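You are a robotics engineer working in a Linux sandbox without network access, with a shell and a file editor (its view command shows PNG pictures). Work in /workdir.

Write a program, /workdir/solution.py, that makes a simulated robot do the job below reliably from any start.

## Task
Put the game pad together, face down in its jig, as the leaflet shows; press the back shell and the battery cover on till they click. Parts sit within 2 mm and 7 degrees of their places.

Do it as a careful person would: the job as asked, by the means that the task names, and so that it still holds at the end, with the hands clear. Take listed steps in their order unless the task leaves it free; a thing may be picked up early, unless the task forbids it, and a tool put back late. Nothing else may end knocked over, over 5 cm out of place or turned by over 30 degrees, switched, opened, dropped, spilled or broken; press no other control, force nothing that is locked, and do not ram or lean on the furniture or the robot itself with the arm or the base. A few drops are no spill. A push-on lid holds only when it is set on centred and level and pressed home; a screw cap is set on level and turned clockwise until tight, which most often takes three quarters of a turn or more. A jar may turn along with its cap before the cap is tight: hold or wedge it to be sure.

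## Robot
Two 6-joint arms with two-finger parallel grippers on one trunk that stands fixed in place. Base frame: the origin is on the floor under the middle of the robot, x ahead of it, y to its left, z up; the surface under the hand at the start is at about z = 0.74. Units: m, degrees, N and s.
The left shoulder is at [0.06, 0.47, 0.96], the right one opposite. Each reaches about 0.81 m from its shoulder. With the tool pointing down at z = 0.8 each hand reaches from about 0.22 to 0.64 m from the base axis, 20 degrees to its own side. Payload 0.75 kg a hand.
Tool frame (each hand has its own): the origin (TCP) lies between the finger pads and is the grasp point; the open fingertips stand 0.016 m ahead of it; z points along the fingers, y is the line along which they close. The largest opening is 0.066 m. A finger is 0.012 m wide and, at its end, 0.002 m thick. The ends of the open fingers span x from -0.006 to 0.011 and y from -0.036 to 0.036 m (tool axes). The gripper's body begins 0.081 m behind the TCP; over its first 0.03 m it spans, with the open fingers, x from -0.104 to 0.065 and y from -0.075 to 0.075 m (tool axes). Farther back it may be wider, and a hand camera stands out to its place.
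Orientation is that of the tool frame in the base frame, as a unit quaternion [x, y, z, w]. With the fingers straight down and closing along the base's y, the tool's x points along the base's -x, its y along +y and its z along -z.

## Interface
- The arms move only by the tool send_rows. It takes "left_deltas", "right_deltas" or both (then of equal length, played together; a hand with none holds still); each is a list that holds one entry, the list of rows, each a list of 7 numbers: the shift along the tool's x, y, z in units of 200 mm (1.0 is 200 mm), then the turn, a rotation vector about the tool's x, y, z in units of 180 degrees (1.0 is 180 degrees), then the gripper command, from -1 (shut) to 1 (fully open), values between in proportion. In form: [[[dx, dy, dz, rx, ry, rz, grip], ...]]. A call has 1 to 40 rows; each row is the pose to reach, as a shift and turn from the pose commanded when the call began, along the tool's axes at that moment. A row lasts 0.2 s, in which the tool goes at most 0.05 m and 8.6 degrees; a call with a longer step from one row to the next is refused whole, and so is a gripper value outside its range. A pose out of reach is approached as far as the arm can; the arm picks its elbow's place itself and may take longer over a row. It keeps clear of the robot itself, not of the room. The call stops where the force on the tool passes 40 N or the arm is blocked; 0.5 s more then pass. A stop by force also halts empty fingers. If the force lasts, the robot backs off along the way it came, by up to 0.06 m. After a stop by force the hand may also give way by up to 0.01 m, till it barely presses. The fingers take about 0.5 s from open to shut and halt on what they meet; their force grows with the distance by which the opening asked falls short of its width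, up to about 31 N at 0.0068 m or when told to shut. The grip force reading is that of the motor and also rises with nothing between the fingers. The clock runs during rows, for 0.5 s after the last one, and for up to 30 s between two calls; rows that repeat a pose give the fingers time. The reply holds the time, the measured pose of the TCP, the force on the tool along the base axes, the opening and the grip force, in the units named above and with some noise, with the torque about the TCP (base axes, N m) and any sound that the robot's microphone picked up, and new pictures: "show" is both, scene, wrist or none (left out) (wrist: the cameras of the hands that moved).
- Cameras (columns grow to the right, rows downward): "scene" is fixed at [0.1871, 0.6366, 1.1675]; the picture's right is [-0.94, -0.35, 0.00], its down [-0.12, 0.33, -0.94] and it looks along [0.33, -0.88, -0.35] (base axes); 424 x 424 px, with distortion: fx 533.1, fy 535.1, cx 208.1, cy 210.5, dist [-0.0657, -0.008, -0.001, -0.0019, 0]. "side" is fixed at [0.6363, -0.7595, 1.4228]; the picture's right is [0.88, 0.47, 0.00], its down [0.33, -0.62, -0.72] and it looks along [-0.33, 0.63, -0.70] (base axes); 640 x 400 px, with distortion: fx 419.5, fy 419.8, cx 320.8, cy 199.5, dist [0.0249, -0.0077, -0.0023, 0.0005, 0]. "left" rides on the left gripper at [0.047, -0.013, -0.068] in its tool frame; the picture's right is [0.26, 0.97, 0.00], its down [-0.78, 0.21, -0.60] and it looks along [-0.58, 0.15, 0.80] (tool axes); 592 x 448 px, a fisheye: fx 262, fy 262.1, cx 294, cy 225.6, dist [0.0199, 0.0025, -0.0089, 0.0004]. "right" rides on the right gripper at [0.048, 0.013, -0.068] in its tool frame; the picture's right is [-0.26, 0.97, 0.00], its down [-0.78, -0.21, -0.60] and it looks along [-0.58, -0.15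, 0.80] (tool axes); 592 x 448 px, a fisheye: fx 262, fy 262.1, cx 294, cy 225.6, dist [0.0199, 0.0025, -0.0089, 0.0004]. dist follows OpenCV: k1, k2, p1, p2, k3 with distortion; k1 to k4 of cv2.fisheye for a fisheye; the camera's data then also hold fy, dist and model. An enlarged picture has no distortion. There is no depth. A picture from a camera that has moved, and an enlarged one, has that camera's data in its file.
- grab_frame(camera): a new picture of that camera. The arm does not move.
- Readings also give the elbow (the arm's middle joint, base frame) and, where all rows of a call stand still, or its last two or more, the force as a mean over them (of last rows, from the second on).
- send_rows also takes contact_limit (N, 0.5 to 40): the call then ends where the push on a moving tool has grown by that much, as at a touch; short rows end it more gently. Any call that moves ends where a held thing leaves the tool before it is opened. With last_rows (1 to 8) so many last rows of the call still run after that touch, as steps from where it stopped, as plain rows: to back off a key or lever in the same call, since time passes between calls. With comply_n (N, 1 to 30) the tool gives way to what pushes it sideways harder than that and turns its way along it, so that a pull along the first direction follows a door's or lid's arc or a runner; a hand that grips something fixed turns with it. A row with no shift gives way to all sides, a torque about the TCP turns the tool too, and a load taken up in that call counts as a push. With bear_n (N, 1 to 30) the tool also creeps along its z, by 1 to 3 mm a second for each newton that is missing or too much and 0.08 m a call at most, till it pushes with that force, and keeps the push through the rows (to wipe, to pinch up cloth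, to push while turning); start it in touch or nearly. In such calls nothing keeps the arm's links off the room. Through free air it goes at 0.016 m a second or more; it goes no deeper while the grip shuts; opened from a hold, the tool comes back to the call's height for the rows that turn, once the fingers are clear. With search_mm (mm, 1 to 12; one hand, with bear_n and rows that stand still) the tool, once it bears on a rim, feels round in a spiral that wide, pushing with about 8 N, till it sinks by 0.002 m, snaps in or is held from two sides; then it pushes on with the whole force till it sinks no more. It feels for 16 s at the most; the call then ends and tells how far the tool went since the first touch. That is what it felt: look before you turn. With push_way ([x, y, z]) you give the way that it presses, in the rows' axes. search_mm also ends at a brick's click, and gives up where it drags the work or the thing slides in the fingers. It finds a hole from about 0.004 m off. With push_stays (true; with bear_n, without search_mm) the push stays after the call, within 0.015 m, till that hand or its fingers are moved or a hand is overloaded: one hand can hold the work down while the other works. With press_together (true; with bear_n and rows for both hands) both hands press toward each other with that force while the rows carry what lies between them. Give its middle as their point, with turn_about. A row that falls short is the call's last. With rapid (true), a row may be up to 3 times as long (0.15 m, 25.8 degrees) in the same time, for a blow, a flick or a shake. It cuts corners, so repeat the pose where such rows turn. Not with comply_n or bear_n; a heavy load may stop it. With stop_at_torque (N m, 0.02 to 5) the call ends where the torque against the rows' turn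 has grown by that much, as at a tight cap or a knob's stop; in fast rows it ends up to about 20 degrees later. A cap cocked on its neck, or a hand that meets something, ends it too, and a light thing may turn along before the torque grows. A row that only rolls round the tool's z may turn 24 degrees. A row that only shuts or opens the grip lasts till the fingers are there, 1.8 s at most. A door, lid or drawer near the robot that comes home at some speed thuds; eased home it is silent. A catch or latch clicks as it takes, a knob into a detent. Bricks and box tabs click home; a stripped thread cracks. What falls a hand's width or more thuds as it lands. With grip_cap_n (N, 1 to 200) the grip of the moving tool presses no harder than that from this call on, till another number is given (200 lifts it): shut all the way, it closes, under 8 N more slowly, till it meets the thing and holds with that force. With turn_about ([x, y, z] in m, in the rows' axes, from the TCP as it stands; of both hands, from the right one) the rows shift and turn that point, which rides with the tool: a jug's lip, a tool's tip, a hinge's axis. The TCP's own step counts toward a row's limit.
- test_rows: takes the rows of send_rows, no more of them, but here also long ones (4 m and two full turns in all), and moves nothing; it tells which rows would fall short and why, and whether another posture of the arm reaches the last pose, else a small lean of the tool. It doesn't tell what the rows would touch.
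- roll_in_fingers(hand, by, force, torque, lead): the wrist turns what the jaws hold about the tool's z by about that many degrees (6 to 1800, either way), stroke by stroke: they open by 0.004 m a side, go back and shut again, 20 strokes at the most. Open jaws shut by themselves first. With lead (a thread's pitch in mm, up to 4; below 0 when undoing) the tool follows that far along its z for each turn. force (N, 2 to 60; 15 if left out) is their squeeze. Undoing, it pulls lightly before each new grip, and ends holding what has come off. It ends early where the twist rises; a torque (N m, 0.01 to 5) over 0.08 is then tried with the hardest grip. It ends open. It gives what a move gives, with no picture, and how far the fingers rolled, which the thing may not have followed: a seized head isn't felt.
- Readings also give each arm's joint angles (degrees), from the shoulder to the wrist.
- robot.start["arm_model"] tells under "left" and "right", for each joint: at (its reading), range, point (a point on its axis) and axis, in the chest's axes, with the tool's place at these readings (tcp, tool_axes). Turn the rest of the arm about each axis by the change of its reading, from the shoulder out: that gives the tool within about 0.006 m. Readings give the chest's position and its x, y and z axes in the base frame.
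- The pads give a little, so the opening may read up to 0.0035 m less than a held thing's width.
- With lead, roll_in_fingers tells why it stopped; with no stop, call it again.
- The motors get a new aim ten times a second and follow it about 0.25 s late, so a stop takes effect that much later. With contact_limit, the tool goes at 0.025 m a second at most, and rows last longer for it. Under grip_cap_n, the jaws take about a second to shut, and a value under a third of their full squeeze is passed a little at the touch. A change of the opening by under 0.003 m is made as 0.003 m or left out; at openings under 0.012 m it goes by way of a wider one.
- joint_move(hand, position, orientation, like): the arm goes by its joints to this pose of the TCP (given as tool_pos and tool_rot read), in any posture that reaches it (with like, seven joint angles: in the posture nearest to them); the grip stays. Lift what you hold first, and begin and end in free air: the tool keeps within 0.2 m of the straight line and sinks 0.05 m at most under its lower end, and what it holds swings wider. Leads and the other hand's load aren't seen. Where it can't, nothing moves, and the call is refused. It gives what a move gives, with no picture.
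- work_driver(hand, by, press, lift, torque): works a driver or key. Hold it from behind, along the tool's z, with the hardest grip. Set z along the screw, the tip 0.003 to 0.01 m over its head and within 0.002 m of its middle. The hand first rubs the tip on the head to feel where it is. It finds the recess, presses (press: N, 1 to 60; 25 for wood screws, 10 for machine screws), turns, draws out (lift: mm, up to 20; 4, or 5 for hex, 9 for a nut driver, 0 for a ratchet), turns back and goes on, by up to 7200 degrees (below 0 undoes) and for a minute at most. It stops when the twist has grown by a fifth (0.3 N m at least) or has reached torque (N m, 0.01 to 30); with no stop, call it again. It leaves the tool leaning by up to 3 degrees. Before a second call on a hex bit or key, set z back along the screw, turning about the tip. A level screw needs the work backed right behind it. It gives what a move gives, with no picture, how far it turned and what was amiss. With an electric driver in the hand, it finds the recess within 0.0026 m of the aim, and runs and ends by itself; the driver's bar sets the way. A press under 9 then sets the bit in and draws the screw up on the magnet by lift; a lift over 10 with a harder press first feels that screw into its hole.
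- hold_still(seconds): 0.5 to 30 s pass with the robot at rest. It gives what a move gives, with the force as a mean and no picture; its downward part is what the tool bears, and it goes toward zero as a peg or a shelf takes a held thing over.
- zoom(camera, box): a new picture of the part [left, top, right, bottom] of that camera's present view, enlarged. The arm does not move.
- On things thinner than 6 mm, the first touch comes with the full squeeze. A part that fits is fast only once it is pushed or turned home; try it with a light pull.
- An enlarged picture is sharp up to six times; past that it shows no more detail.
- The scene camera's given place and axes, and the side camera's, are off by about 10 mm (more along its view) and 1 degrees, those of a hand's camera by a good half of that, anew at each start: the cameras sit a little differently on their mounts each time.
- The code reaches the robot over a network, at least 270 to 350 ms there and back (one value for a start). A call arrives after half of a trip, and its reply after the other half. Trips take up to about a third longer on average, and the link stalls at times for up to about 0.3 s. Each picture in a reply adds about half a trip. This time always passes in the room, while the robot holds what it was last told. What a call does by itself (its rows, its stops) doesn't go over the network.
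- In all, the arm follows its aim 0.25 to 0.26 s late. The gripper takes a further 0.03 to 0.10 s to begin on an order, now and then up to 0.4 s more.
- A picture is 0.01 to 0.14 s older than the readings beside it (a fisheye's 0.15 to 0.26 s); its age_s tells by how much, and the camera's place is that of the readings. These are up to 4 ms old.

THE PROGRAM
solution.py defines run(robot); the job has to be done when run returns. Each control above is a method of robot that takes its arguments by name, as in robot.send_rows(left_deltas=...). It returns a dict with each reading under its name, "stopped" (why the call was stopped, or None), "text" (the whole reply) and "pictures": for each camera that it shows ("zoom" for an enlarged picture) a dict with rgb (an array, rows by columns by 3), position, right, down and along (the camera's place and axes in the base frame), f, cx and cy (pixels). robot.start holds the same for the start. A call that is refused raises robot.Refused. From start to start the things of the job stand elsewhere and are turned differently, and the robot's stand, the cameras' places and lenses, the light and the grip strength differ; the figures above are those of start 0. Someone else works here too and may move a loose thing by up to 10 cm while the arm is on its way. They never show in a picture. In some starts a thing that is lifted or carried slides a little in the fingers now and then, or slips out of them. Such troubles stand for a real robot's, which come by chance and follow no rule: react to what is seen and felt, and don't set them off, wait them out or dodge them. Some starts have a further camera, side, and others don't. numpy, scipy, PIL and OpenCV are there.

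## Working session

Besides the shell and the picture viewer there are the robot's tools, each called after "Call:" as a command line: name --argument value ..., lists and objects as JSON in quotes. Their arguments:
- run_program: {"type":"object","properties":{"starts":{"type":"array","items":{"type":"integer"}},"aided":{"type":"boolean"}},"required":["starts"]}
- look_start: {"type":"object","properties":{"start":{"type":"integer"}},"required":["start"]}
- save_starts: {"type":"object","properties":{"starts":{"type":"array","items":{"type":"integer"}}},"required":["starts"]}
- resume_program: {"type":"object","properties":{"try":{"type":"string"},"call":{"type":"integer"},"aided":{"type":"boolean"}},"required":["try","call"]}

Start 0 reads:
time_s: 0.0
left_tool_pos: [0.3535, -0.0131, 0.9556]
left_tool_rot: [0.001, 1.0, 0.006, -0.004]
left_ft_force: [-0.4, 0.4, 0.1]
left_ft_torque: [0.05, 0.03, -0.01]
left_opening: 0.066
left_grip_force: 0.2
left_joint angles: [58.7, 52.6, 0.0, 25.8, 0.1, 102.5, 58.6]
left_elbow: [0.2029, 0.235, 1.095]
right_tool_pos: [0.3313, -0.3771, 1.0139]
right_tool_rot: [-0.001, 1.0, -0.002, -0.003]
right_ft_force: [-0.8, 0.7, -0.7]
right_ft_torque: [-0.04, 0.04, 0.01]
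right_opening: 0.066
right_grip_force: 0.1
right_joint angles: [19.0, -12.6, 0.0, 112.6, 0.0, 80.5, 18.9]
right_elbow: [0.0532, -0.4719, 1.2662]
chest position: [-0.0001, 0.0, 0.9601]
chest axes: [[1.0, 0.0, 0.0], [0.0, 1.0, 0.0], [0.0, 0.0, 1.0]]
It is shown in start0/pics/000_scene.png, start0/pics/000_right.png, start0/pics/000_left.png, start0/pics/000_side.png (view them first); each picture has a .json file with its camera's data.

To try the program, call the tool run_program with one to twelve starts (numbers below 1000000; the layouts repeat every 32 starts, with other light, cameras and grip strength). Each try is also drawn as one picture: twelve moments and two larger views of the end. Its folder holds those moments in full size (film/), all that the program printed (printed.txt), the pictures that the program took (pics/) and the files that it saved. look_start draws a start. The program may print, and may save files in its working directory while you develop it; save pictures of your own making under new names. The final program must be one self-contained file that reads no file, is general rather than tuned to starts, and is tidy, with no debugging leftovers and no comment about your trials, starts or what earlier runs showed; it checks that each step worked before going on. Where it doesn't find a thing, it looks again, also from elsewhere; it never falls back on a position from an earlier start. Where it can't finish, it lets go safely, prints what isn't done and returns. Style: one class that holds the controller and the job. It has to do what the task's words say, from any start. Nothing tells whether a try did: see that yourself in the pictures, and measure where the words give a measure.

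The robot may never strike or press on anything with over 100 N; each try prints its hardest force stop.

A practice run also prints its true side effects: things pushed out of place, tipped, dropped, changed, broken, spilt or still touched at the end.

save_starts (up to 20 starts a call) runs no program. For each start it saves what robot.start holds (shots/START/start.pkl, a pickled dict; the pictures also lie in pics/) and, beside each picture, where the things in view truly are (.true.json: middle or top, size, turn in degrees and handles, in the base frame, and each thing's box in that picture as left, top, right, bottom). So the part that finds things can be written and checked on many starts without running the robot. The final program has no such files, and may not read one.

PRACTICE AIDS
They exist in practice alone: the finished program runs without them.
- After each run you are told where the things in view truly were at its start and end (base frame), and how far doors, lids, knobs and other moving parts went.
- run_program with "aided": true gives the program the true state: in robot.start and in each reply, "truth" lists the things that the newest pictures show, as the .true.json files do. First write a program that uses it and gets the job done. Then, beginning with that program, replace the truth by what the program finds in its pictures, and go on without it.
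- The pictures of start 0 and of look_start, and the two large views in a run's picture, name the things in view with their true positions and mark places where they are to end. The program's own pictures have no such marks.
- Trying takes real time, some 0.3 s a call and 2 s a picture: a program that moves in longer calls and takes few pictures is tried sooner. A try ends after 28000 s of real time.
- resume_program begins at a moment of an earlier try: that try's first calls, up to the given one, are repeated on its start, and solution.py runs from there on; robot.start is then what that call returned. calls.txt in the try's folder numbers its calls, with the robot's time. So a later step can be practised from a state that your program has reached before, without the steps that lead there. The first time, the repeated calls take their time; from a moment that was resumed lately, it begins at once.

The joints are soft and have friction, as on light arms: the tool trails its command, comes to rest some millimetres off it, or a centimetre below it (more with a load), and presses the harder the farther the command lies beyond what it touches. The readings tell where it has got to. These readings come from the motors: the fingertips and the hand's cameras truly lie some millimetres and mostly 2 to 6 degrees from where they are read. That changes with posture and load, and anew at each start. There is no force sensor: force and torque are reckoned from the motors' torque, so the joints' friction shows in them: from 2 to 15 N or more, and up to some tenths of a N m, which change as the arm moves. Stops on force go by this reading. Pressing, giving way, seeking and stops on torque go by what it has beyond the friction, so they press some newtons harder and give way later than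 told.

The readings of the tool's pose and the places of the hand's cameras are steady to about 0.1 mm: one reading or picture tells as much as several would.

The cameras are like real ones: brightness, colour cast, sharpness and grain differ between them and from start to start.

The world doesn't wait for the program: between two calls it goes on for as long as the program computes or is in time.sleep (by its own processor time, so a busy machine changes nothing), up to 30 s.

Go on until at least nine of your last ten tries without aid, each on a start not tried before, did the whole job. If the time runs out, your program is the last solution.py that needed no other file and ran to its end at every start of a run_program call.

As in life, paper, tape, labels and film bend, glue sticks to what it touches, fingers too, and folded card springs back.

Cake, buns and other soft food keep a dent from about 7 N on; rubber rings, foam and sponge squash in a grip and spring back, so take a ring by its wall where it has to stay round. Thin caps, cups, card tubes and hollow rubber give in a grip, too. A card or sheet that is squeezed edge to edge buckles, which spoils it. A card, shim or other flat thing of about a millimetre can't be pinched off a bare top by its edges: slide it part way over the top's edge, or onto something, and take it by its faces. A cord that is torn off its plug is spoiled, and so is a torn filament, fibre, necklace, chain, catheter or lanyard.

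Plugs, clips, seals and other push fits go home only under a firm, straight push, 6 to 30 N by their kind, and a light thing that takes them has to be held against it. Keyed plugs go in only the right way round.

```bash
cd /workdir; ls -laR . | head -50; cat start0/pics/*.json; nproc; free -g; python3 -c "import numpy, scipy, cv2, PIL; print(numpy.__version__, scipy.__version__, cv2.__version__, PIL.__version__)"; pip list 2>/dev/null
```

```text
.:
total 16
drwxr-xr-x  4 agent agent 4096 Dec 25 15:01 .
drwxr-xr-x 22 root  root  4096 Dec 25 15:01 ..
drwxr-xr-x  2 agent agent 4096 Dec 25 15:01 pics
drwxr-xr-x  3 agent agent 4096 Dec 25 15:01 start0

./pics:
total 8
drwxr-xr-x 2 agent agent 4096 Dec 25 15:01 .
drwxr-xr-x 4 agent agent 4096 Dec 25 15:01 ..

./start0:
total 12
drwxr-xr-x 3 agent agent 4096 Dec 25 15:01 .
drwxr-xr-x 4 agent agent 4096 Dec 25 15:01 ..
drwxr-xr-x 2 agent agent 4096 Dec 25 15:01 pics

./start0/pics:
total 1468
drwxr-xr-x 2 agent agent   4096 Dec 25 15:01 .
drwxr-xr-x 3 agent agent   4096 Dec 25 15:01 ..
-rw-r--r-- 1 agent agent    273 Jan  1  1970 000_left.json
-rw-r--r-- 1 agent agent 348722 Jan  1  1970 000_left.png
-rw-r--r-- 1 agent agent    277 Jan  1  1970 000_right.json
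-rw-r--r-- 1 agent agent 374240 Jan  1  1970 000_right.png
-rw-r--r-- 1 agent agent    277 Jan  1  1970 000_scene.json
-rw-r--r-- 1 agent agent 287038 Jan  1  1970 000_scene.png
-rw-r--r-- 1 agent agent    276 Jan  1  1970 000_side.json
-rw-r--r-- 1 agent agent 454985 Jan  1  1970 000_side.png
{"position": [0.3064, -0.0261, 1.0236], "right": [-0.2534, 0.9673, 0.0158], "down": [0.7834, 0.1956, 0.59], "along": [0.5676, 0.1619, -0.8073], "f": 262.0, "cx": 294.0, "cy": 225.6, "fy": 262.1, "dist": [0.0199, 0.0025, -0.0089, 0.0004], "model": "fisheye", "age_s": 0.206}{"position": [0.2834, -0.3646, 1.0821], "right": [0.2555, 0.9668, -0.0061], "down": [0.7816, -0.2029, 0.5899], "along": [0.5691, -0.1554, -0.8075], "f": 262.0, "cx": 294.0, "cy": 225.6, "fy": 262.1, "dist": [0.0199, 0.0025, -0.0089, 0.0004], "model": "fisheye", "age_s": 0.182}{"position": [0.1871, 0.6366, 1.1675], "right": [-0.937, -0.3493, 0.0], "down": [-0.1222, 0.3278, -0.9368], "along": [0.3272, -0.8778, -0.3498], "f": 533.1, "cx": 208.1, "cy": 210.5, "fy": 535.1, "dist": [-0.0657, -0.008, -0.001, -0.0019, 0], "model": "radial", "age_s": 0.113}{"position": [0.6363, -0.7595, 1.4228], "right": [0.8844, 0.4668, 0.0], "down": [0.3262, -0.6181, -0.7152], "along": [-0.3339, 0.6325, -0.6989], "f": 419.5, "cx": 320.8, "cy": 199.5, "fy": 419.8, "dist": [0.0249, -0.0077, -0.0023, 0.0005, 0], "model": "radial", "age_s": 0.09}2
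               total        used        free      shared  buff/cache   available
Mem:               3           0           3           0           0           3
Swap:              0           0           0
2.3.5 1.16.1 4.12.0 12.3.0
```

View /workdir/start0/pics/000_scene.png

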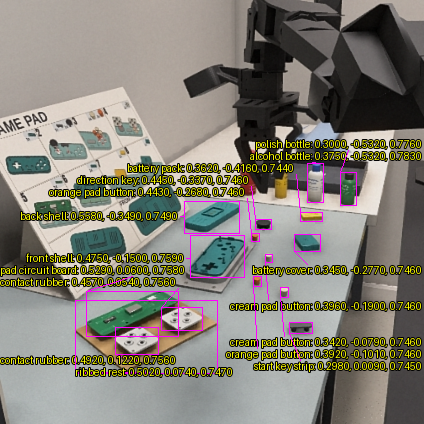

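View /workdir/start0/pics/000_right.png

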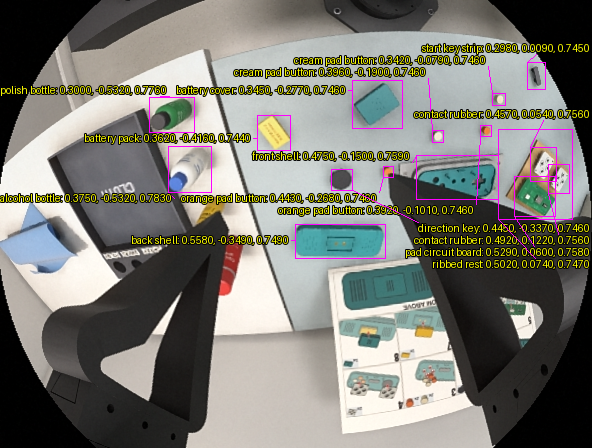

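View /workdir/start0/pics/000_left.png

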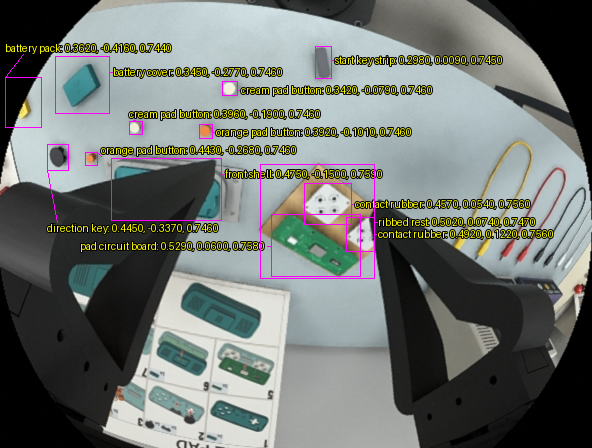

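View /workdir/start0/pics/000_side.png

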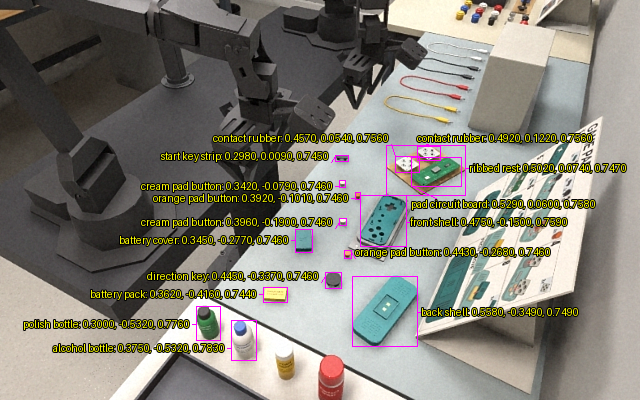

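Call:
save_starts --starts '[0,1,2,3,4,5,6,7,8,9,10,11,12,13,14,15]'

```text
shots/0: start.pkl, pics/000_scene.true.json, pics/000_right.true.json, pics/000_left.true.json, pics/000_side.true.json
shots/1: start.pkl, pics/000_scene.true.json, pics/000_right.true.json, pics/000_left.true.json, pics/000_side.true.json
shots/2: start.pkl, pics/000_scene.true.json, pics/000_right.true.json, pics/000_left.true.json, pics/000_side.true.json
shots/3: start.pkl, pics/000_scene.true.json, pics/000_right.true.json, pics/000_left.true.json, pics/000_side.true.json
shots/4: start.pkl, pics/000_scene.true.json, pics/000_right.true.json, pics/000_left.true.json, pics/000_side.true.json
shots/5: start.pkl, pics/000_scene.true.json, pics/000_right.true.json, pics/000_left.true.json, pics/000_side.true.json
shots/6: start.pkl, pics/000_scene.true.json, pics/000_right.true.json, pics/000_left.true.json, pics/000_side.true.json
shots/7: start.pkl, pics/000_scene.true.json, pics/000_right.true.json, pics/000_left.true.json, pics/000_side.true.json
shots/8: start.pkl, pics/000_scene.true.json, pics/000_right.true.json, pics/000_left.true.json, pics/000_side.true.json
shots/9: start.pkl, pics/000_scene.true.json, pics/000_right.true.json, pics/000_left.true.json, pics/000_side.true.json
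shots/10: start.pkl, pics/000_scene.true.json, pics/000_right.true.json, pics/000_left.true.json, pics/000_side.true.json
shots/11: start.pkl, pics/000_scene.true.json, pics/000_right.true.json, pics/000_left.true.json, pics/000_side.true.json
shots/12: start.pkl, pics/000_scene.true.json, pics/000_right.true.json, pics/000_left.true.json, pics/000_side.true.json
shots/13: start.pkl, pics/000_scene.true.json, pics/000_right.true.json, pics/000_left.true.json, pics/000_side.true.json
shots/14: start.pkl, pics/000_scene.true.json, pics/000_right.true.json, pics/000_left.true.json, pics/000_side.true.json
shots/15: start.pkl, pics/000_scene.true.json, pics/000_right.true.json, pics/000_left.true.json, pics/000_side.true.json
```

```bash
cd /workdir; cat > solution.py <<'EOF'
import numpy as np, pickle
from PIL import Image
def run(robot):
    s = robot.start
    print({k:(v if k not in ('pictures',) else list(v)) for k,v in s.items()})
    for i,box in enumerate([[0,80,190,270],[0,80,95,175],[0,160,95,255],[80,80,175,175],[80,160,175,255],[40,200,150,310],[170,190,270,290],[70,270,220,380]]):
        r = robot.zoom(camera='scene', box=box)
        p = r['pictures']['zoom']
        print(p['rgb'].shape, {k:v for k,v in p.items() if k!='rgb'})
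    r = robot.zoom(camera='left', box=[100,260,300,448])
    r = robot.zoom(camera='right', box=[310,250,490,440])
    print(r['text'])
EOF
```

```text
(no output)
```

Call:
run_program --starts '[0]' --aided true

```text
start 0: the program ran to its end; ended at 5 s after 10 calls; force stops 0; side effects: none; picture: runs/002_start0/film.png
truly, at the start (base frame, m): orange pad button middle [0.443, -0.268, 0.746], turned 130.0 degrees; cream pad button middle [0.396, -0.19, 0.746], turned 77.0 degrees; cream pad button middle [0.342, -0.079, 0.746], turned -178.0 degrees; orange pad button middle [0.392, -0.101, 0.746], turned 5.0 degrees; direction key middle [0.445, -0.337, 0.746], turned -120.0 degrees; start key strip middle [0.298, 0.009, 0.745], turned 23.0 degrees; contact rubber middle [0.492, 0.122, 0.756], turned -117.0 degrees; contact rubber middle [0.457, 0.054, 0.756], turned -117.0 degrees; pad circuit board middle [0.529, 0.06, 0.758], turned -117.0 degrees; battery pack middle [0.362, -0.416, 0.744], turned 24.0 degrees; back shell middle [0.558, -0.349, 0.749], turned 78.0 degrees; battery cover middle [0.345, -0.277, 0.746], turned -60.0 degrees; front shell middle [0.475, -0.15, 0.759], turned -90.0 degrees; ribbed rest middle [0.502, 0.074, 0.747], turned -117.0 degrees; alcohol bottle middle [0.375, -0.532, 0.783], turned -80.0 degrees; polish bottle middle [0.3, -0.532, 0.776], turned -95.0 degrees
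truly, at the end (base frame, m): orange pad button middle [0.443, -0.268, 0.746], turned 130.0 degrees; cream pad button middle [0.396, -0.19, 0.746], turned 77.0 degrees; cream pad button middle [0.342, -0.079, 0.746], turned -178.0 degrees; orange pad button middle [0.392, -0.101, 0.746], turned 5.0 degrees; direction key middle [0.445, -0.337, 0.746], turned -120.0 degrees; start key strip middle [0.298, 0.009, 0.745], turned 23.0 degrees; contact rubber middle [0.492, 0.122, 0.756], turned -117.0 degrees; contact rubber middle [0.457, 0.054, 0.756], turned -117.0 degrees; pad circuit board middle [0.529, 0.06, 0.758], turned -117.0 degrees; battery pack middle [0.362, -0.416, 0.744], turned 24.0 degrees; back shell middle [0.558, -0.349, 0.749], turned 78.0 degrees; battery cover middle [0.345, -0.277, 0.746], turned -60.0 degrees; front shell middle [0.475, -0.15, 0.759], turned -90.0 degrees; ribbed rest middle [0.502, 0.074, 0.747], turned -117.0 degrees; alcohol bottle middle [0.375, -0.532, 0.783], turned -80.0 degrees; polish bottle middle [0.3, -0.532, 0.776], turned -95.0 degrees
.0531, -0.4724, 0.3058], [0.2394, -0.4084, 0.271], [0.3325, -0.3764, 0.2536], [0.3317, -0.3767, 0.1489]], 'axis': [[0.0, 0.0, 1.0], [-0.325, 0.9457, 0.0], [0.0, 0.0, 0.0], [-0.325, 0.9457, 0.0], [0.9313, 0.32, -0.1738], [-0.3251, 0.9457, -0.0009], [-0.0075, -0.0035, -1.0]], 'slides': [False, False, False, False, False, False, False], 'tcp': [0.3311, -0.3771, 0.0539], 'tool_axes': [[-1.0, -0.0012, 0.0067], [-0.0013, 1.0, -0.0035], [-0.0067, -0.0035, -1.0]]}}}
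(424, 424, 3) {'position': array([0.1871, 0.6366, 1.1675]), 'right': array([-0.937 , -0.3493,  0.    ]), 'down': array([-0.1222,  0.3278, -0.9368]), 'along': array([ 0.3272, -0.8778, -0.3498]), 'f': 1174.5, 'cx': 463.7, 'cy': 290.8, 'age_s': 0.092}
(424, 424, 3) {'position': array([0.1871, 0.6366, 1.1675]), 'right': array([-0.937 , -0.3493,  0.    ]), 'down': array([-0.1222,  0.3278, -0.9368]), 'along': array([ 0.3272, -0.8778, -0.3498]), 'f': 2325.5, 'cx': 918.3, 'cy': 576.0, 'age_s': 0.095}
(424, 424, 3) {'position': array([0.1871, 0.6366, 1.1675]), 'right': array([-0.937 , -0.3493,  0.    ]), 'down': array([-0.1222,  0.3278, -0.9368]), 'along': array([ 0.3272, -0.8778, -0.3498]), 'f': 2337.6, 'cx': 920.6, 'cy': 224.7, 'age_s': 0.094}
(424, 424, 3) {'position': array([0.1871, 0.6366, 1.1675]), 'right': array([-0.937 , -0.3493,  0.    ]), 'down': array([-0.1222,  0.3278, -0.9368]), 'along': array([ 0.3272, -0.8778, -0.3498]), 'f': 2362.4, 'cx': 570.7, 'cy': 579.9, 'age_s': 0.086}
(424, 424, 3) {'position': array([0.1871, 0.6366, 1.1675]), 'right': array([-0.937 , -0.3493,  0.    ]), 'down': array([-0.1222,  0.3278, -0.9368]), 'along': array([ 0.3272, -0.8778, -0.3498]), 'f': 2370.8, 'cx': 571.3, 'cy': 225.1, 'age_s': 0.098}
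(424, 424, 3) {'position': array([0.1871, 0.6366, 1.1675]), 'right': array([-0.937 , -0.3493,  0.    ]), 'down': array([-0.1222,  0.3278, -0.9368]), 'along': array([ 0.3272, -0.8778, -0.3498]), 'f': 2030.5, 'cx': 645.1, 'cy': 41.4, 'age_s': 0.097}
(424, 424, 3) {'position': array([0.1871, 0.6366, 1.1675]), 'right': array([-0.937 , -0.3493,  0.    ]), 'down': array([-0.1222,  0.3278, -0.9368]), 'along': array([ 0.3272, -0.8778, -0.3498]), 'f': 2254.9, 'cx': 161.2, 'cy': 87.1, 'age_s': 0.089}
(424, 424, 3) {'position': array([0.1871, 0.6366, 1.1675]), 'right': array([-0.937 , -0.3493,  0.    ]), 'down': array([-0.1222,  0.3278, -0.9368]), 'along': array([ 0.3272, -0.8778, -0.3498]), 'f': 1491.5, 'cx': 390.1, 'cy': -110.0, 'age_s': 0.081}
1.69 times; it has an f, cx and cy of its own
```

```bash
cd /workdir; ls runs/002_start0 runs/002_start0/*/; cat shots/0/pics/000_side.true.json; echo; head -c 3000 runs/002_start0/printed.txt; python3 -c "
from PIL import Image
import glob
fs=sorted(glob.glob('runs/002_start0/pics/*zoom*.png'));print(fs)
ims=[Image.open(f) for f in fs]
W=Image.new('RGB',(424*3,424*2))
for i,im in enumerate(ims[:6]): W.paste(im,((i%3)*424,(i//3)*424))
W.save('pics/m1.png')
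"
```

```text
runs/002_start0:
calls.txt
film
film.png
pics
printed.txt
solution.py

runs/002_start0/film/:
00_0s.png
01_0s.png
02_0s.png
03_0s.png
04_0s.png
05_0s.png
06_5s.png
07_5s.png
08_5s.png
09_5s.png
10_5s.png
11_5s.png

runs/002_start0/pics/:
000_left.json
000_left.png
000_right.json
000_right.png
000_scene.json
000_scene.png
000_side.json
000_side.png
001_zoom.json
001_zoom.png
002_zoom.json
002_zoom.png
003_zoom.json
003_zoom.png
004_zoom.json
004_zoom.png
005_zoom.json
005_zoom.png
006_zoom.json
006_zoom.png
007_zoom.json
007_zoom.png
008_zoom.json
008_zoom.png
009_zoom.json
009_zoom.png
010_zoom.json
010_zoom.png
{"time_s": 0.0, "things": [{"name": "orange pad button", "centre": [0.443, -0.268, 0.746], "size": [0.013, 0.013, 0.012], "yaw": 130.0, "tilt": 0, "foot_top_z": [0.74, 0.751], "box": [344, 250, 351, 258]}, {"name": "cream pad button", "centre": [0.396, -0.19, 0.746], "size": [0.013, 0.013, 0.012], "yaw": 77.0, "tilt": 0, "foot_top_z": [0.74, 0.751], "box": [339, 218, 346, 225]}, {"name": "cream pad button", "centre": [0.342, -0.079, 0.746], "size": [0.013, 0.013, 0.012], "yaw": -178.0, "tilt": 0, "foot_top_z": [0.74, 0.751], "box": [339, 180, 345, 187]}, {"name": "orange pad button", "centre": [0.392, -0.101, 0.746], "size": [0.013, 0.013, 0.012], "yaw": 5.0, "tilt": 0, "foot_top_z": [0.74, 0.751], "box": [355, 192, 360, 199]}, {"name": "direction key", "centre": [0.445, -0.337, 0.746], "size": [0.031, 0.031, 0.012], "yaw": -120.0, "tilt": 0, "foot_top_z": [0.74, 0.751], "box": [325, 272, 341, 288]}, {"name": "start key strip", "centre": [0.298, 0.009, 0.745], "size": [0.032, 0.011, 0.01], "yaw": 23.0, "tilt": 0, "foot_top_z": [0.74, 0.75], "box": [335, 155, 348, 161]}, {"name": "contact rubber", "centre": [0.492, 0.122, 0.756], "size": [0.044, 0.044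, 0.004], "yaw": -117.0, "tilt": 0, "foot_top_z": [0.754, 0.758], "box": [417, 146, 440, 160]}, {"name": "contact rubber", "centre": [0.457, 0.054, 0.756], "size": [0.044, 0.044, 0.004], "yaw": -117.0, "tilt": 0, "foot_top_z": [0.754, 0.758], "box": [395, 156, 419, 172]}, {"name": "pad circuit board", "centre": [0.529, 0.06, 0.758], "size": [0.132, 0.046, 0.007], "yaw": -117.0, "tilt": 0, "foot_top_z": [0.754, 0.761], "box": [411, 157, 461, 186]}, {"name": "battery pack", "centre": [0.362, -0.416, 0.744], "size": [0.041, 0.025, 0.009], "yaw": 24.0, "tilt": 0, "foot_top_z": [0.74, 0.749], "box": [263, 287, 287, 302]}, {"name": "back shell", "centre": [0.558, -0.349, 0.749], "size": [0.146, 0.058, 0.018], "yaw": 78.0, "tilt": 0, "foot_top_z": [0.74, 0.758], "box": [352, 276, 417, 346]}, {"name": "battery cover", "centre": [0.345, -0.277, 0.746], "size": [0.05, 0.034, 0.012], "yaw": -60.0, "tilt": 0, "foot_top_z": [0.74, 0.752], "box": [295, 229, 312, 252]}, {"name": "front shell", "centre": [0.475, -0.15, 0.759], "size": [0.146, 0.058, 0.018], "yaw": -90.0, "tilt": 0, "foot_top_z": [0.75, 0.768], "box": [360, 195, 406, 246]}, {"name": "ribbed rest", "centre": [0.502, 0.074, 0.747], "size": [0.156, 0.124, 0.014], "yaw": -117.0, "tilt": 0, "foot_top_z": [0.74, 0.754], "box": [386, 145, 465, 195]}, {"name": "alcohol bottle", "centre": [0.375, -0.532, 0.783], "size": [0.034, 0.034, 0.086], "yaw": -80.0, "tilt": 0, "foot_top_z": [0.74, 0.826], "box": [231, 320, 256, 360]}, {"name": "polish bottle", "centre": [0.3, -0.532, 0.776], "size": [0.031, 0.031, 0.072], "yaw": -95.0, "tilt": 0, "foot_top_z": [0.74, 0.812], "box": [196, 306, 220, 340]}]}
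{'stopped': None, 'text': 'time_s: 0.0\nleft_tool_pos: [0.3535, -0.0131, 0.9556]\nleft_tool_rot: [0.001, 1.0, 0.006, -0.004]\nleft_ft_force: [-0.4, 0.4, 0.1]\nleft_ft_torque: [0.05, 0.03, -0.01]\nleft_opening: 0.066\nleft_grip_force: 0.2\nleft_joint angles: [58.7, 52.6, 0.0, 25.8, 0.1, 102.5, 58.6]\nleft_elbow: [0.2029, 0.235, 1.095]\nright_tool_pos: [0.3313, -0.3771, 1.0139]\nright_tool_rot: [-0.001, 1.0, -0.002, -0.003]\nright_ft_force: [-0.8, 0.7, -0.7]\nright_ft_torque: [-0.04, 0.04, 0.01]\nright_opening: 0.066\nright_grip_force: 0.1\nright_joint angles: [19.0, -12.6, 0.0, 112.6, 0.0, 80.5, 18.9]\nright_elbow: [0.0532, -0.4719, 1.2662]\nchest position: [-0.0001, 0.0, 0.9601]\nchest axes: [[1.0, 0.0, 0.0], [0.0, 1.0, 0.0], [0.0, 0.0, 1.0]]', 'time_s': 0.0, 'left_tool_pos': [0.3535, -0.0131, 0.9556], 'left_tool_rot': [0.001, 1.0, 0.006, -0.004], 'left_ft_force': [-0.4, 0.4, 0.1], 'left_ft_torque': [0.05, 0.03, -0.01], 'left_opening': 0.066, 'left_grip_force': 0.2, 'left_joint angles': [58.7, 52.6, 0.0, 25.8, 0.1, 102.5, 58.6], 'left_elbow': [0.2029, 0.235, 1.095], 'right_tool_pos': [0.3313, -0.3771, 1.0139], 'right_tool_rot': [-0.001, 1.0, -0.002, -0.003], 'right_ft_force': [-0.8, 0.7, -0.7], 'right_ft_torque': [-0.04, 0.04, 0.01], 'right_opening': 0.066, 'right_grip_force': 0.1, 'right_joint angles': [19.0, -12.6, 0.0, 112.6, 0.0, 80.5, 18.9], 'right_elbow': [0.0532, -0.4719, 1.2662], 'chest position': [-0.0001, 0.0, 0.9601], 'chest axes': [[1.0, 0.0, 0.0], [0.0, 1.0, 0.0], [0.0, 0.0, 1.0]], 'truth': [{'name': 'orange pad button', 'centre': [0.443, -0.268, 0.746], 'size': [0.013, 0.013, 0.012], 'yaw': 130.0, 'tilt': 0, 'foot_top_z': [0.74, 0.751]}, {'name': 'cream pad button', 'centre': [0.396, -0.19, 0.746], 'size': [0.013, 0.013, 0.012], 'yaw': 77.0, 'tilt': 0, 'foot_top_z':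 [0.74, 0.751]}, {'name': 'cream pad button', 'centre': [0.342, -0.079, 0.746], 'size': [0.013, 0.013, 0.012], 'yaw': -178.0, 'tilt': 0, 'foot_top_z': [0.74, 0.751]}, {'name': 'orange pad button', 'centre': [0.392, -0.101, 0.746], 'size': [0.013, 0.013, 0.012], 'yaw': 5.0, 'tilt': 0, 'foot_top_z': [0.74, 0.751]}, {'name': 'direction key', 'centre': [0.445, -0.337, 0.746], 'size': [0.031, 0.031, 0.012], 'yaw': -120.0, 'tilt': 0, 'foot_top_z': [0.74, 0.751]}, {'name': 'start key strip', 'centre': [0.298, 0.009, 0.745], 'size': [0.032, 0.011, 0.01], 'yaw': 23.0, 'tilt': 0, 'foot_top_z': [0.74, 0.75]}, {'name': 'contact rubber', 'centre': [0.492, 0.122, 0.756], 'size': [0.044, 0.044, 0.004], 'yaw': -117.0, 'tilt': 0, 'foot_top_z': [0.754, 0.758]}, {'name': 'contact rubber', 'centre': [0.457, 0.054, 0.756], 'size': [0.044, 0.044, 0.004], 'yaw': -117.0, 'tilt': 0, 'foot_top_z': [0.754, 0.758]}, {'name': 'pad circuit board', 'centre': [0.529, 0.06, 0.758], 'size': [0.132, 0.046, 0.007], 'yaw': -117.0, 'tilt': 0, 'foot_top_z': [0.754, 0.761]}, {'name': 'battery pack', 'centre': [0.362, -0.416, 0.744], 'size': [0.041, 0.025, 0.009], 'yaw': 24.0, 'tilt': 0, 'foot_top_z': [0.74, 0.7['runs/002_start0/pics/001_zoom.png', 'runs/002_start0/pics/002_zoom.png', 'runs/002_start0/pics/003_zoom.png', 'runs/002_start0/pics/004_zoom.png', 'runs/002_start0/pics/005_zoom.png', 'runs/002_start0/pics/006_zoom.png', 'runs/002_start0/pics/007_zoom.png', 'runs/002_start0/pics/008_zoom.png', 'runs/002_start0/pics/009_zoom.png', 'runs/002_start0/pics/010_zoom.png']
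```

View /workdir/pics/m1.png

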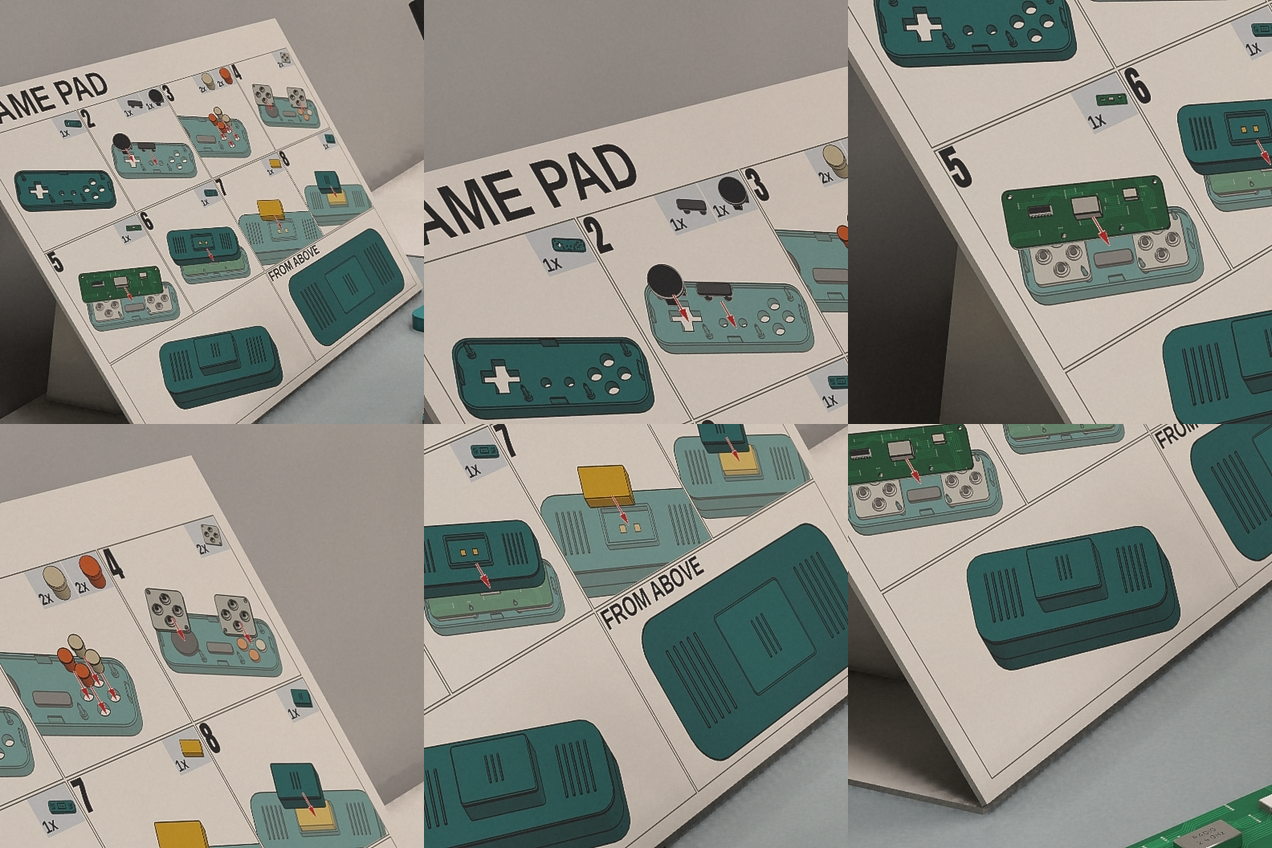

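```bash
cd /workdir; ls shots/1/pics shots/2/pics; python3 -c "
from PIL import Image
import glob
W=Image.new('RGB',(424*4,424*2))
for i in range(8):
    W.paste(Image.open(f'shots/{i}/pics/000_scene.png'),((i%4)*424,(i//4)*424))
W.save('pics/m1.png')
"
python3 - <<'EOF'
import pickle,json,glob
for i in range(16):
    s=pickle.load(open(f'shots/{i}/start.pkl','rb'))
    th={}
    for f in glob.glob(f'shots/{i}/pics/*.true.json'):
        for t in json.load(open(f))['things']:
            th[(t['name'],tuple(t['centre']))]=t
    print(i, list(s['pictures']), s['left_tool_pos'], s['right_tool_pos'], s['chest position'])
    print('   ', '; '.join(f"{t['name'].replace(' pad button','B')[:13]} {t['centre'][0]:.2f},{t['centre'][1]:.2f} {t['yaw']:.0f}" for k,t in sorted(th.items()) if 'bottle' not in t['name']))
EOF
```

```text
shots/1/pics:
000_left.json
000_left.png
000_left.true.json
000_right.json
000_right.png
000_right.true.json
000_scene.json
000_scene.png
000_scene.true.json
000_side.json
000_side.png
000_side.true.json

shots/2/pics:
000_left.json
000_left.png
000_left.true.json
000_right.json
000_right.png
000_right.true.json
000_scene.json
000_scene.png
000_scene.true.json
000_side.json
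000_side.png
000_side.true.json
0 ['scene', 'right', 'left', 'side'] [0.3535, -0.0131, 0.9556] [0.3313, -0.3771, 1.0139] [-0.0001, 0.0, 0.9601]
    back shell 0.56,-0.35 78; battery cover 0.34,-0.28 -60; battery pack 0.36,-0.42 24; contact rubbe 0.46,0.05 -117; contact rubbe 0.49,0.12 -117; creamB 0.34,-0.08 -178; creamB 0.40,-0.19 77; direction key 0.45,-0.34 -120; front shell 0.47,-0.15 -90; orangeB 0.39,-0.10 5; orangeB 0.44,-0.27 130; pad circuit b 0.53,0.06 -117; ribbed rest 0.50,0.07 -117; start key str 0.30,0.01 23
1 ['scene', 'right', 'left', 'side'] [0.3452, 0.079, 1.0071] [0.3384, -0.2991, 0.9835] [0.0001, -0.0002, 0.9601]
    back shell 0.48,-0.21 90; battery cover 0.59,-0.36 -32; battery pack 0.49,-0.08 93; contact rubbe 0.53,0.17 -83; contact rubbe 0.54,0.10 -83; creamB 0.38,-0.09 119; creamB 0.41,-0.21 -23; direction key 0.47,0.00 -24; orangeB 0.43,-0.30 79; orangeB 0.68,-0.30 16; pad circuit b 0.60,0.14 -83; ribbed rest 0.57,0.14 -83; start key str 0.58,-0.27 -152; swab tube 0.56,-0.48 -85
2 ['scene', 'right', 'left', 'side'] [0.3265, 0.1372, 1.0331] [0.3887, -0.1535, 0.9575] [0.0001, 0.0001, 0.96]
    back shell 0.40,-0.25 169; battery cover 0.59,-0.33 -16; battery pack 0.36,0.12 73; contact rubbe 0.47,0.21 -84; contact rubbe 0.48,0.14 -84; creamB 0.29,-0.12 -164; creamB 0.40,0.03 -18; direction key 0.34,-0.08 138; front shell 0.47,-0.05 -90; orangeB 0.36,-0.02 171; orangeB 0.40,-0.11 178; pad circuit b 0.53,0.18 -84; ribbed rest 0.50,0.18 -84; start key str 0.60,0.08 -114; swab tube 0.46,-0.43 -85
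3 ['scene', 'right', 'left', 'side'] [0.2824, 0.0681, 1.0649] [0.375, -0.2443, 1.0485] [0.0, -0.0001, 0.96]
    back shell 0.54,-0.28 4; battery cover 0.41,0.06 126; battery pack 0.40,-0.30 35; contact rubbe 0.50,0.18 -78; contact rubbe 0.52,0.11 -78; creamB 0.35,-0.11 -8; creamB 0.67,-0.36 -62; direction key 0.40,0.13 104; front shell 0.53,-0.10 -90; orangeB 0.42,-0.24 -84; orangeB 0.59,0.04 149; pad circuit b 0.57,0.16 -78; start key str 0.60,-0.14 -158; swab tube 0.51,-0.48 -85
4 ['scene', 'right', 'left', 'side'] [0.3414, 0.0929, 0.9873] [0.3309, -0.1252, 1.0085] [0.0001, -0.0001, 0.96]
    back shell 0.47,-0.25 97; battery cover 0.57,-0.01 47; battery pack 0.38,0.01 -136; contact rubbe 0.46,0.21 -89; contact rubbe 0.46,0.14 -89; creamB 0.30,-0.00 51; creamB 0.34,-0.28 30; direction key 0.36,0.13 106; front shell 0.47,-0.05 -90; orangeB 0.33,-0.08 38; orangeB 0.37,-0.17 15; pad circuit b 0.53,0.18 -89; ribbed rest 0.49,0.17 -89; start key str 0.32,-0.03 -171
5 ['scene', 'right', 'left', 'side'] [0.3268, 0.1362, 0.9982] [0.4057, -0.1945, 0.9901] [-0.0001, -0.0002, 0.9601]Traceback (most recent call last):
  File "<stdin>", line 9, in <module>
  File "<stdin>", line 9, in <genexpr>
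KeyError: 'yaw'
```

View /workdir/pics/m1.png

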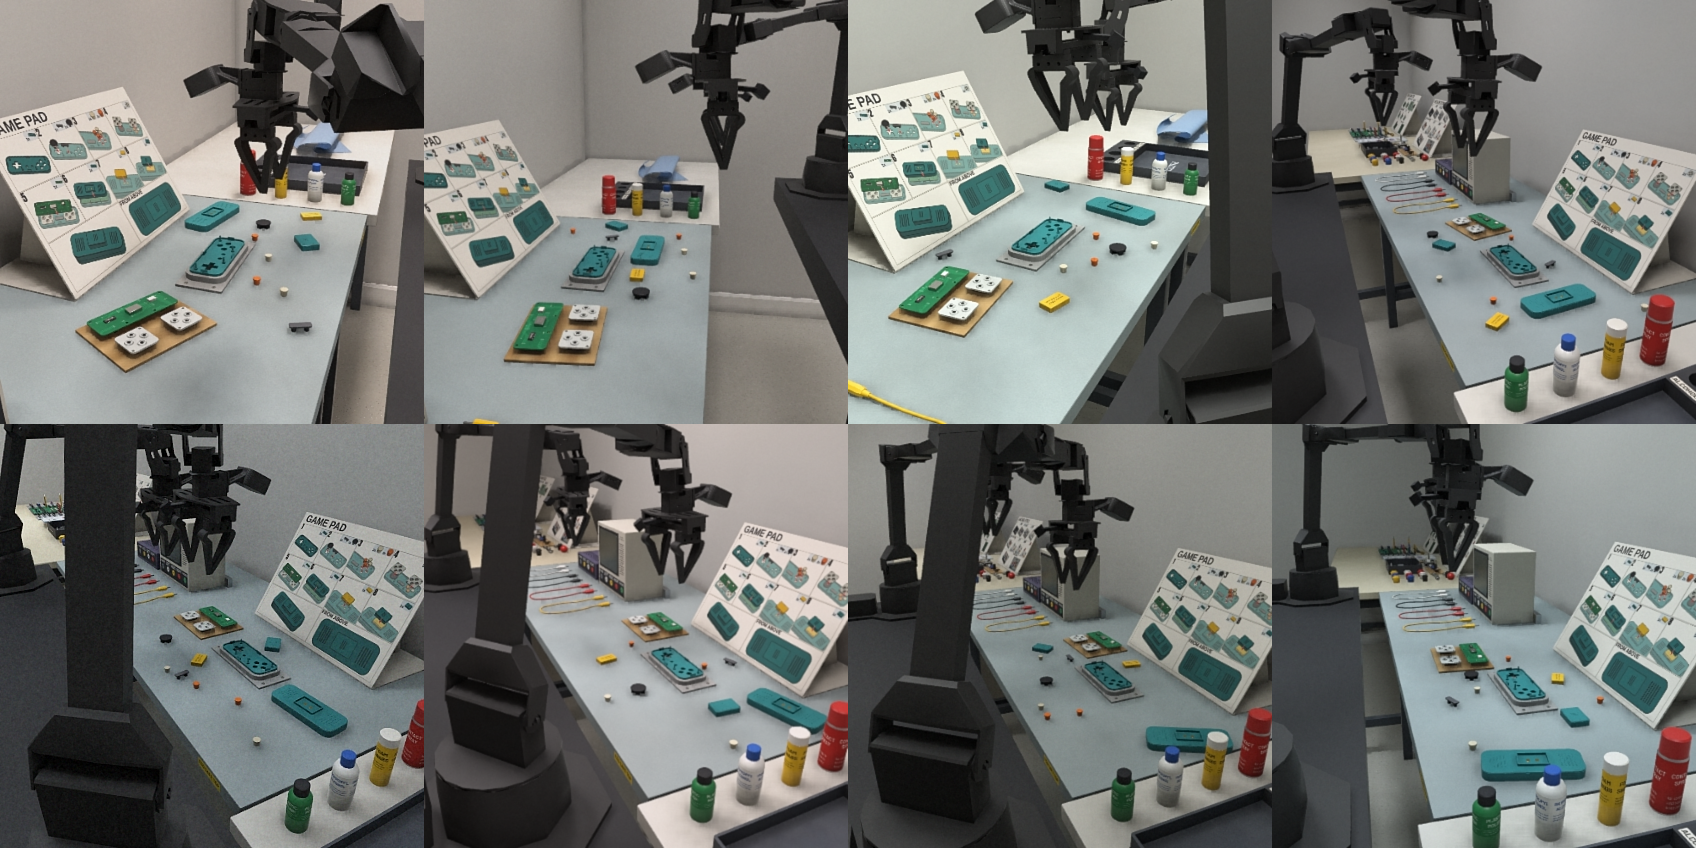

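```bash
cd /workdir; cat > tru.py <<'EOF'
import pickle,json,glob
def truth(i):
    th={}
    for f in glob.glob(f'shots/{i}/pics/*.true.json'):
        for t in json.load(open(f))['things']:
            th[(t['name'],tuple(t['centre']))]=t
    return [t for k,t in sorted(th.items())]
def start(i):
    return pickle.load(open(f'shots/{i}/start.pkl','rb'))
EOF
python3 - <<'EOF'
from tru import *
names=set()
for i in range(5,16):
    s=start(i)
    print(i, list(s['pictures'])[3:], s['left_tool_pos'], s['right_tool_pos'], s['left_elbow'][2])
    print('   ', '; '.join(f"{t['name'].replace(' pad button','B').replace('battery','b').replace('contact','')[:9]} {t['centre'][0]:.2f},{t['centre'][1]:.2f} {t.get('yaw',999):.0f}" for t in truth(i) if 'bottle' not in t['name']))
S={}
for i in range(16):
    for t in truth(i):
        S.setdefault(t['name'],set()).add((tuple(t['size']),tuple(t.get('foot_top_z',[])),t.get('tilt')))
for k,v in S.items(): print(k,v)
for i in range(16):
    print(i,[ (t['centre'],t['yaw']) for t in truth(i) if t['name']=='front shell'])
print(start(0)['arm_model'])
EOF
```

```text
5 ['side'] [0.3268, 0.1362, 0.9982] [0.4057, -0.1945, 0.9901] 1.2358
    back shel 0.57,-0.33 106; b cover 0.48,-0.28 -4; b pack 0.35,-0.00 8;  rubber 0.51,0.10 -91;  rubber 0.51,0.17 -91; creamB 0.29,-0.16 -65; creamB 0.42,-0.38 78; direction 0.36,-0.16 -31; front she 0.47,-0.10 -90; orangeB 0.44,0.05 -137; orangeB 0.53,-0.12 -171; pad circu 0.57,0.13 -91; ribbed re 0.54,0.13 -91; start key 0.60,-0.13 -70; swab tube 0.46,-0.48 -85; yellow le 0.37,0.38 999
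6 ['side'] [0.2614, 0.1257, 1.0836] [0.341, -0.0939, 1.0127] 1.2479
    back shel 0.49,-0.28 152; b cover 0.40,0.24 131; b pack 0.57,0.06 -10;  rubber 0.52,0.26 -88;  rubber 0.52,0.18 -88; creamB 0.29,-0.06 -71; creamB 0.38,0.18 -37; direction 0.34,0.04 159; front she 0.47,0.00 -90; orangeB 0.29,-0.10 -25; orangeB 0.35,-0.12 148; pad circu 0.58,0.22 -88; start key 0.44,0.15 91; swab tube 0.46,-0.38 -85
7 ['side'] [0.3671, 0.2016, 1.0439] [0.3205, -0.1511, 1.019] 1.245
    back shel 0.40,-0.31 -13; b cover 0.53,-0.19 88; b pack 0.57,-0.02 65;  rubber 0.37,0.12 -92;  rubber 0.37,0.19 -92; creamB 0.33,-0.24 41; creamB 0.39,-0.04 -168; direction 0.40,0.04 -11; front she 0.47,-0.05 -90; orangeB 0.51,0.11 178; orangeB 0.60,-0.14 -92; pad circu 0.43,0.15 -92; ribbed re 0.40,0.15 -92; start key 0.33,-0.08 116
8 ['side'] [0.3475, 0.2332, 0.9895] [0.3503, -0.0505, 1.0239] 1.255
    back shel 0.62,-0.14 91; b cover 0.39,-0.16 175; b pack 0.36,0.15 -157;  rubber 0.55,0.18 -93;  rubber 0.55,0.25 -93; creamB 0.43,0.01 -153; creamB 0.55,-0.17 -175; direction 0.44,-0.07 -105; front she 0.53,0.00 -90; orangeB 0.48,0.15 76; orangeB 0.52,-0.12 160; pad circu 0.61,0.21 -93; ribbed re 0.58,0.21 -93; start key 0.35,0.02 78; yellow le 0.42,0.48 999; yellow pl 0.53,0.45 -90
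9 ['side'] [0.323, 0.1461, 1.0301] [0.2814, -0.0714, 1.0861] 1.2412
    back shel 0.54,-0.26 53; b cover 0.58,-0.02 -140; b pack 0.38,0.20 -38;  rubber 0.50,0.17 -86;  rubber 0.51,0.09 -86; creamB 0.33,-0.03 127; creamB 0.40,-0.09 -21; direction 0.39,-0.18 76; front she 0.47,-0.05 -90; orangeB 0.34,0.04 94; orangeB 0.35,-0.22 -109; pad circu 0.56,0.14 -86; ribbed re 0.54,0.13 -86; start key 0.37,-0.04 47; yellow le 0.37,0.43 999; yellow pl 0.48,0.40 -90
10 ['side'] [0.2807, 0.0732, 1.0743] [0.3079, -0.1751, 1.0642] 1.2191
    back shel 0.51,-0.27 -174; b cover 0.38,0.07 -35; b pack 0.30,0.05 -28;  rubber 0.51,0.16 -88;  rubber 0.52,0.09 -88; creamB 0.39,-0.37 -147; creamB 0.60,-0.25 -89; direction 0.38,-0.05 -174; front she 0.47,-0.10 -90; orangeB 0.33,-0.31 -36; orangeB 0.39,-0.09 171; pad circu 0.58,0.13 -88; ribbed re 0.55,0.12 -88; start key 0.39,-0.29 98
11 ['side'] [0.3682, 0.1992, 1.044] [0.2763, -0.089, 1.063] 1.2438
    back shel 0.56,-0.20 90; b cover 0.35,-0.14 107; b pack 0.36,0.13 141;  rubber 0.51,0.17 -99;  rubber 0.52,0.25 -99; creamB 0.29,-0.07 -142; creamB 0.36,-0.05 33; direction 0.59,0.01 -89; front she 0.47,0.00 -90; orangeB 0.40,0.01 -110; orangeB 0.44,-0.16 -93; pad circu 0.57,0.20 -99; ribbed re 0.55,0.21 -99; start key 0.34,0.03 95; yellow le 0.37,0.48 999; yellow pl 0.48,0.45 -90
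12 ['side'] [0.335, 0.1136, 0.9919] [0.316, -0.1606, 1.0393] 1.224
    back shel 0.53,-0.34 -54; b cover 0.30,-0.25 63; b pack 0.37,-0.27 -11;  rubber 0.35,0.12 -122;  rubber 0.39,0.19 -122; creamB 0.33,-0.34 -109; creamB 0.37,-0.05 -11; direction 0.33,-0.12 66; front she 0.47,-0.10 -90; orangeB 0.41,-0.07 121; orangeB 0.59,-0.03 -127; pad circu 0.43,0.12 -122; ribbed re 0.40,0.14 -122; start key 0.56,-0.10 -60; yellow le 0.37,0.38 999; yellow pl 0.48,0.35 -90
13 ['side'] [0.3431, 0.088, 1.0135] [0.3957, -0.2363, 0.9984] 1.2079
    back shel 0.58,-0.28 11; b cover 0.34,-0.06 67; b pack 0.55,-0.19 -25;  rubber 0.54,0.24 -90;  rubber 0.54,0.16 -90;  spray ca 0.58,-0.38 -105; creamB 0.42,-0.10 -58; creamB 0.55,-0.13 39; direction 0.38,0.19 92; orangeB 0.37,-0.23 64; orangeB 0.38,-0.19 -76; pad circu 0.60,0.20 -90; start key 0.37,0.06 -18; swab tube 0.51,-0.38 -85
14 ['side'] [0.4368, 0.3162, 1.0473] [0.2881, -0.0349, 1.0506] 1.246
    back shel 0.53,-0.13 29; b cover 0.39,-0.17 -88; b pack 0.39,0.20 69;  rubber 0.49,0.22 -90;  rubber 0.49,0.30 -90; creamB 0.37,-0.10 138; creamB 0.39,0.02 94; direction 0.51,0.39 116; front she 0.47,0.05 -90; orangeB 0.30,-0.12 -133; orangeB 0.40,-0.02 -64; pad circu 0.55,0.26 -90; ribbed re 0.52,0.26 -90; start key 0.30,0.08 -178; yellow le 0.37,0.53 999; yellow pl 0.48,0.50 -90
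15 ['side'] [0.3503, 0.0506, 0.9896] [0.3564, -0.2192, 1.0281] 1.179
    back shel 0.56,-0.37 -83; b cover 0.45,-0.28 -85; b pack 0.35,-0.13 31;  rubber 0.49,0.11 -81;  rubber 0.50,0.04 -81; creamB 0.41,-0.09 -166; creamB 0.57,-0.09 -138; direction 0.38,-0.27 27; front she 0.47,-0.15 -90; orangeB 0.55,-0.24 14; orangeB 0.56,-0.17 59; pad circu 0.56,0.08 -81; ribbed re 0.53,0.08 -81; start key 0.45,-0.42 -110; yellow le 0.37,0.33 999; yellow pl 0.48,0.30 -90Traceback (most recent call last):
  File "<stdin>", line 10, in <module>
KeyError: 'size'
```

View /workdir/runs/002_start0/film.png

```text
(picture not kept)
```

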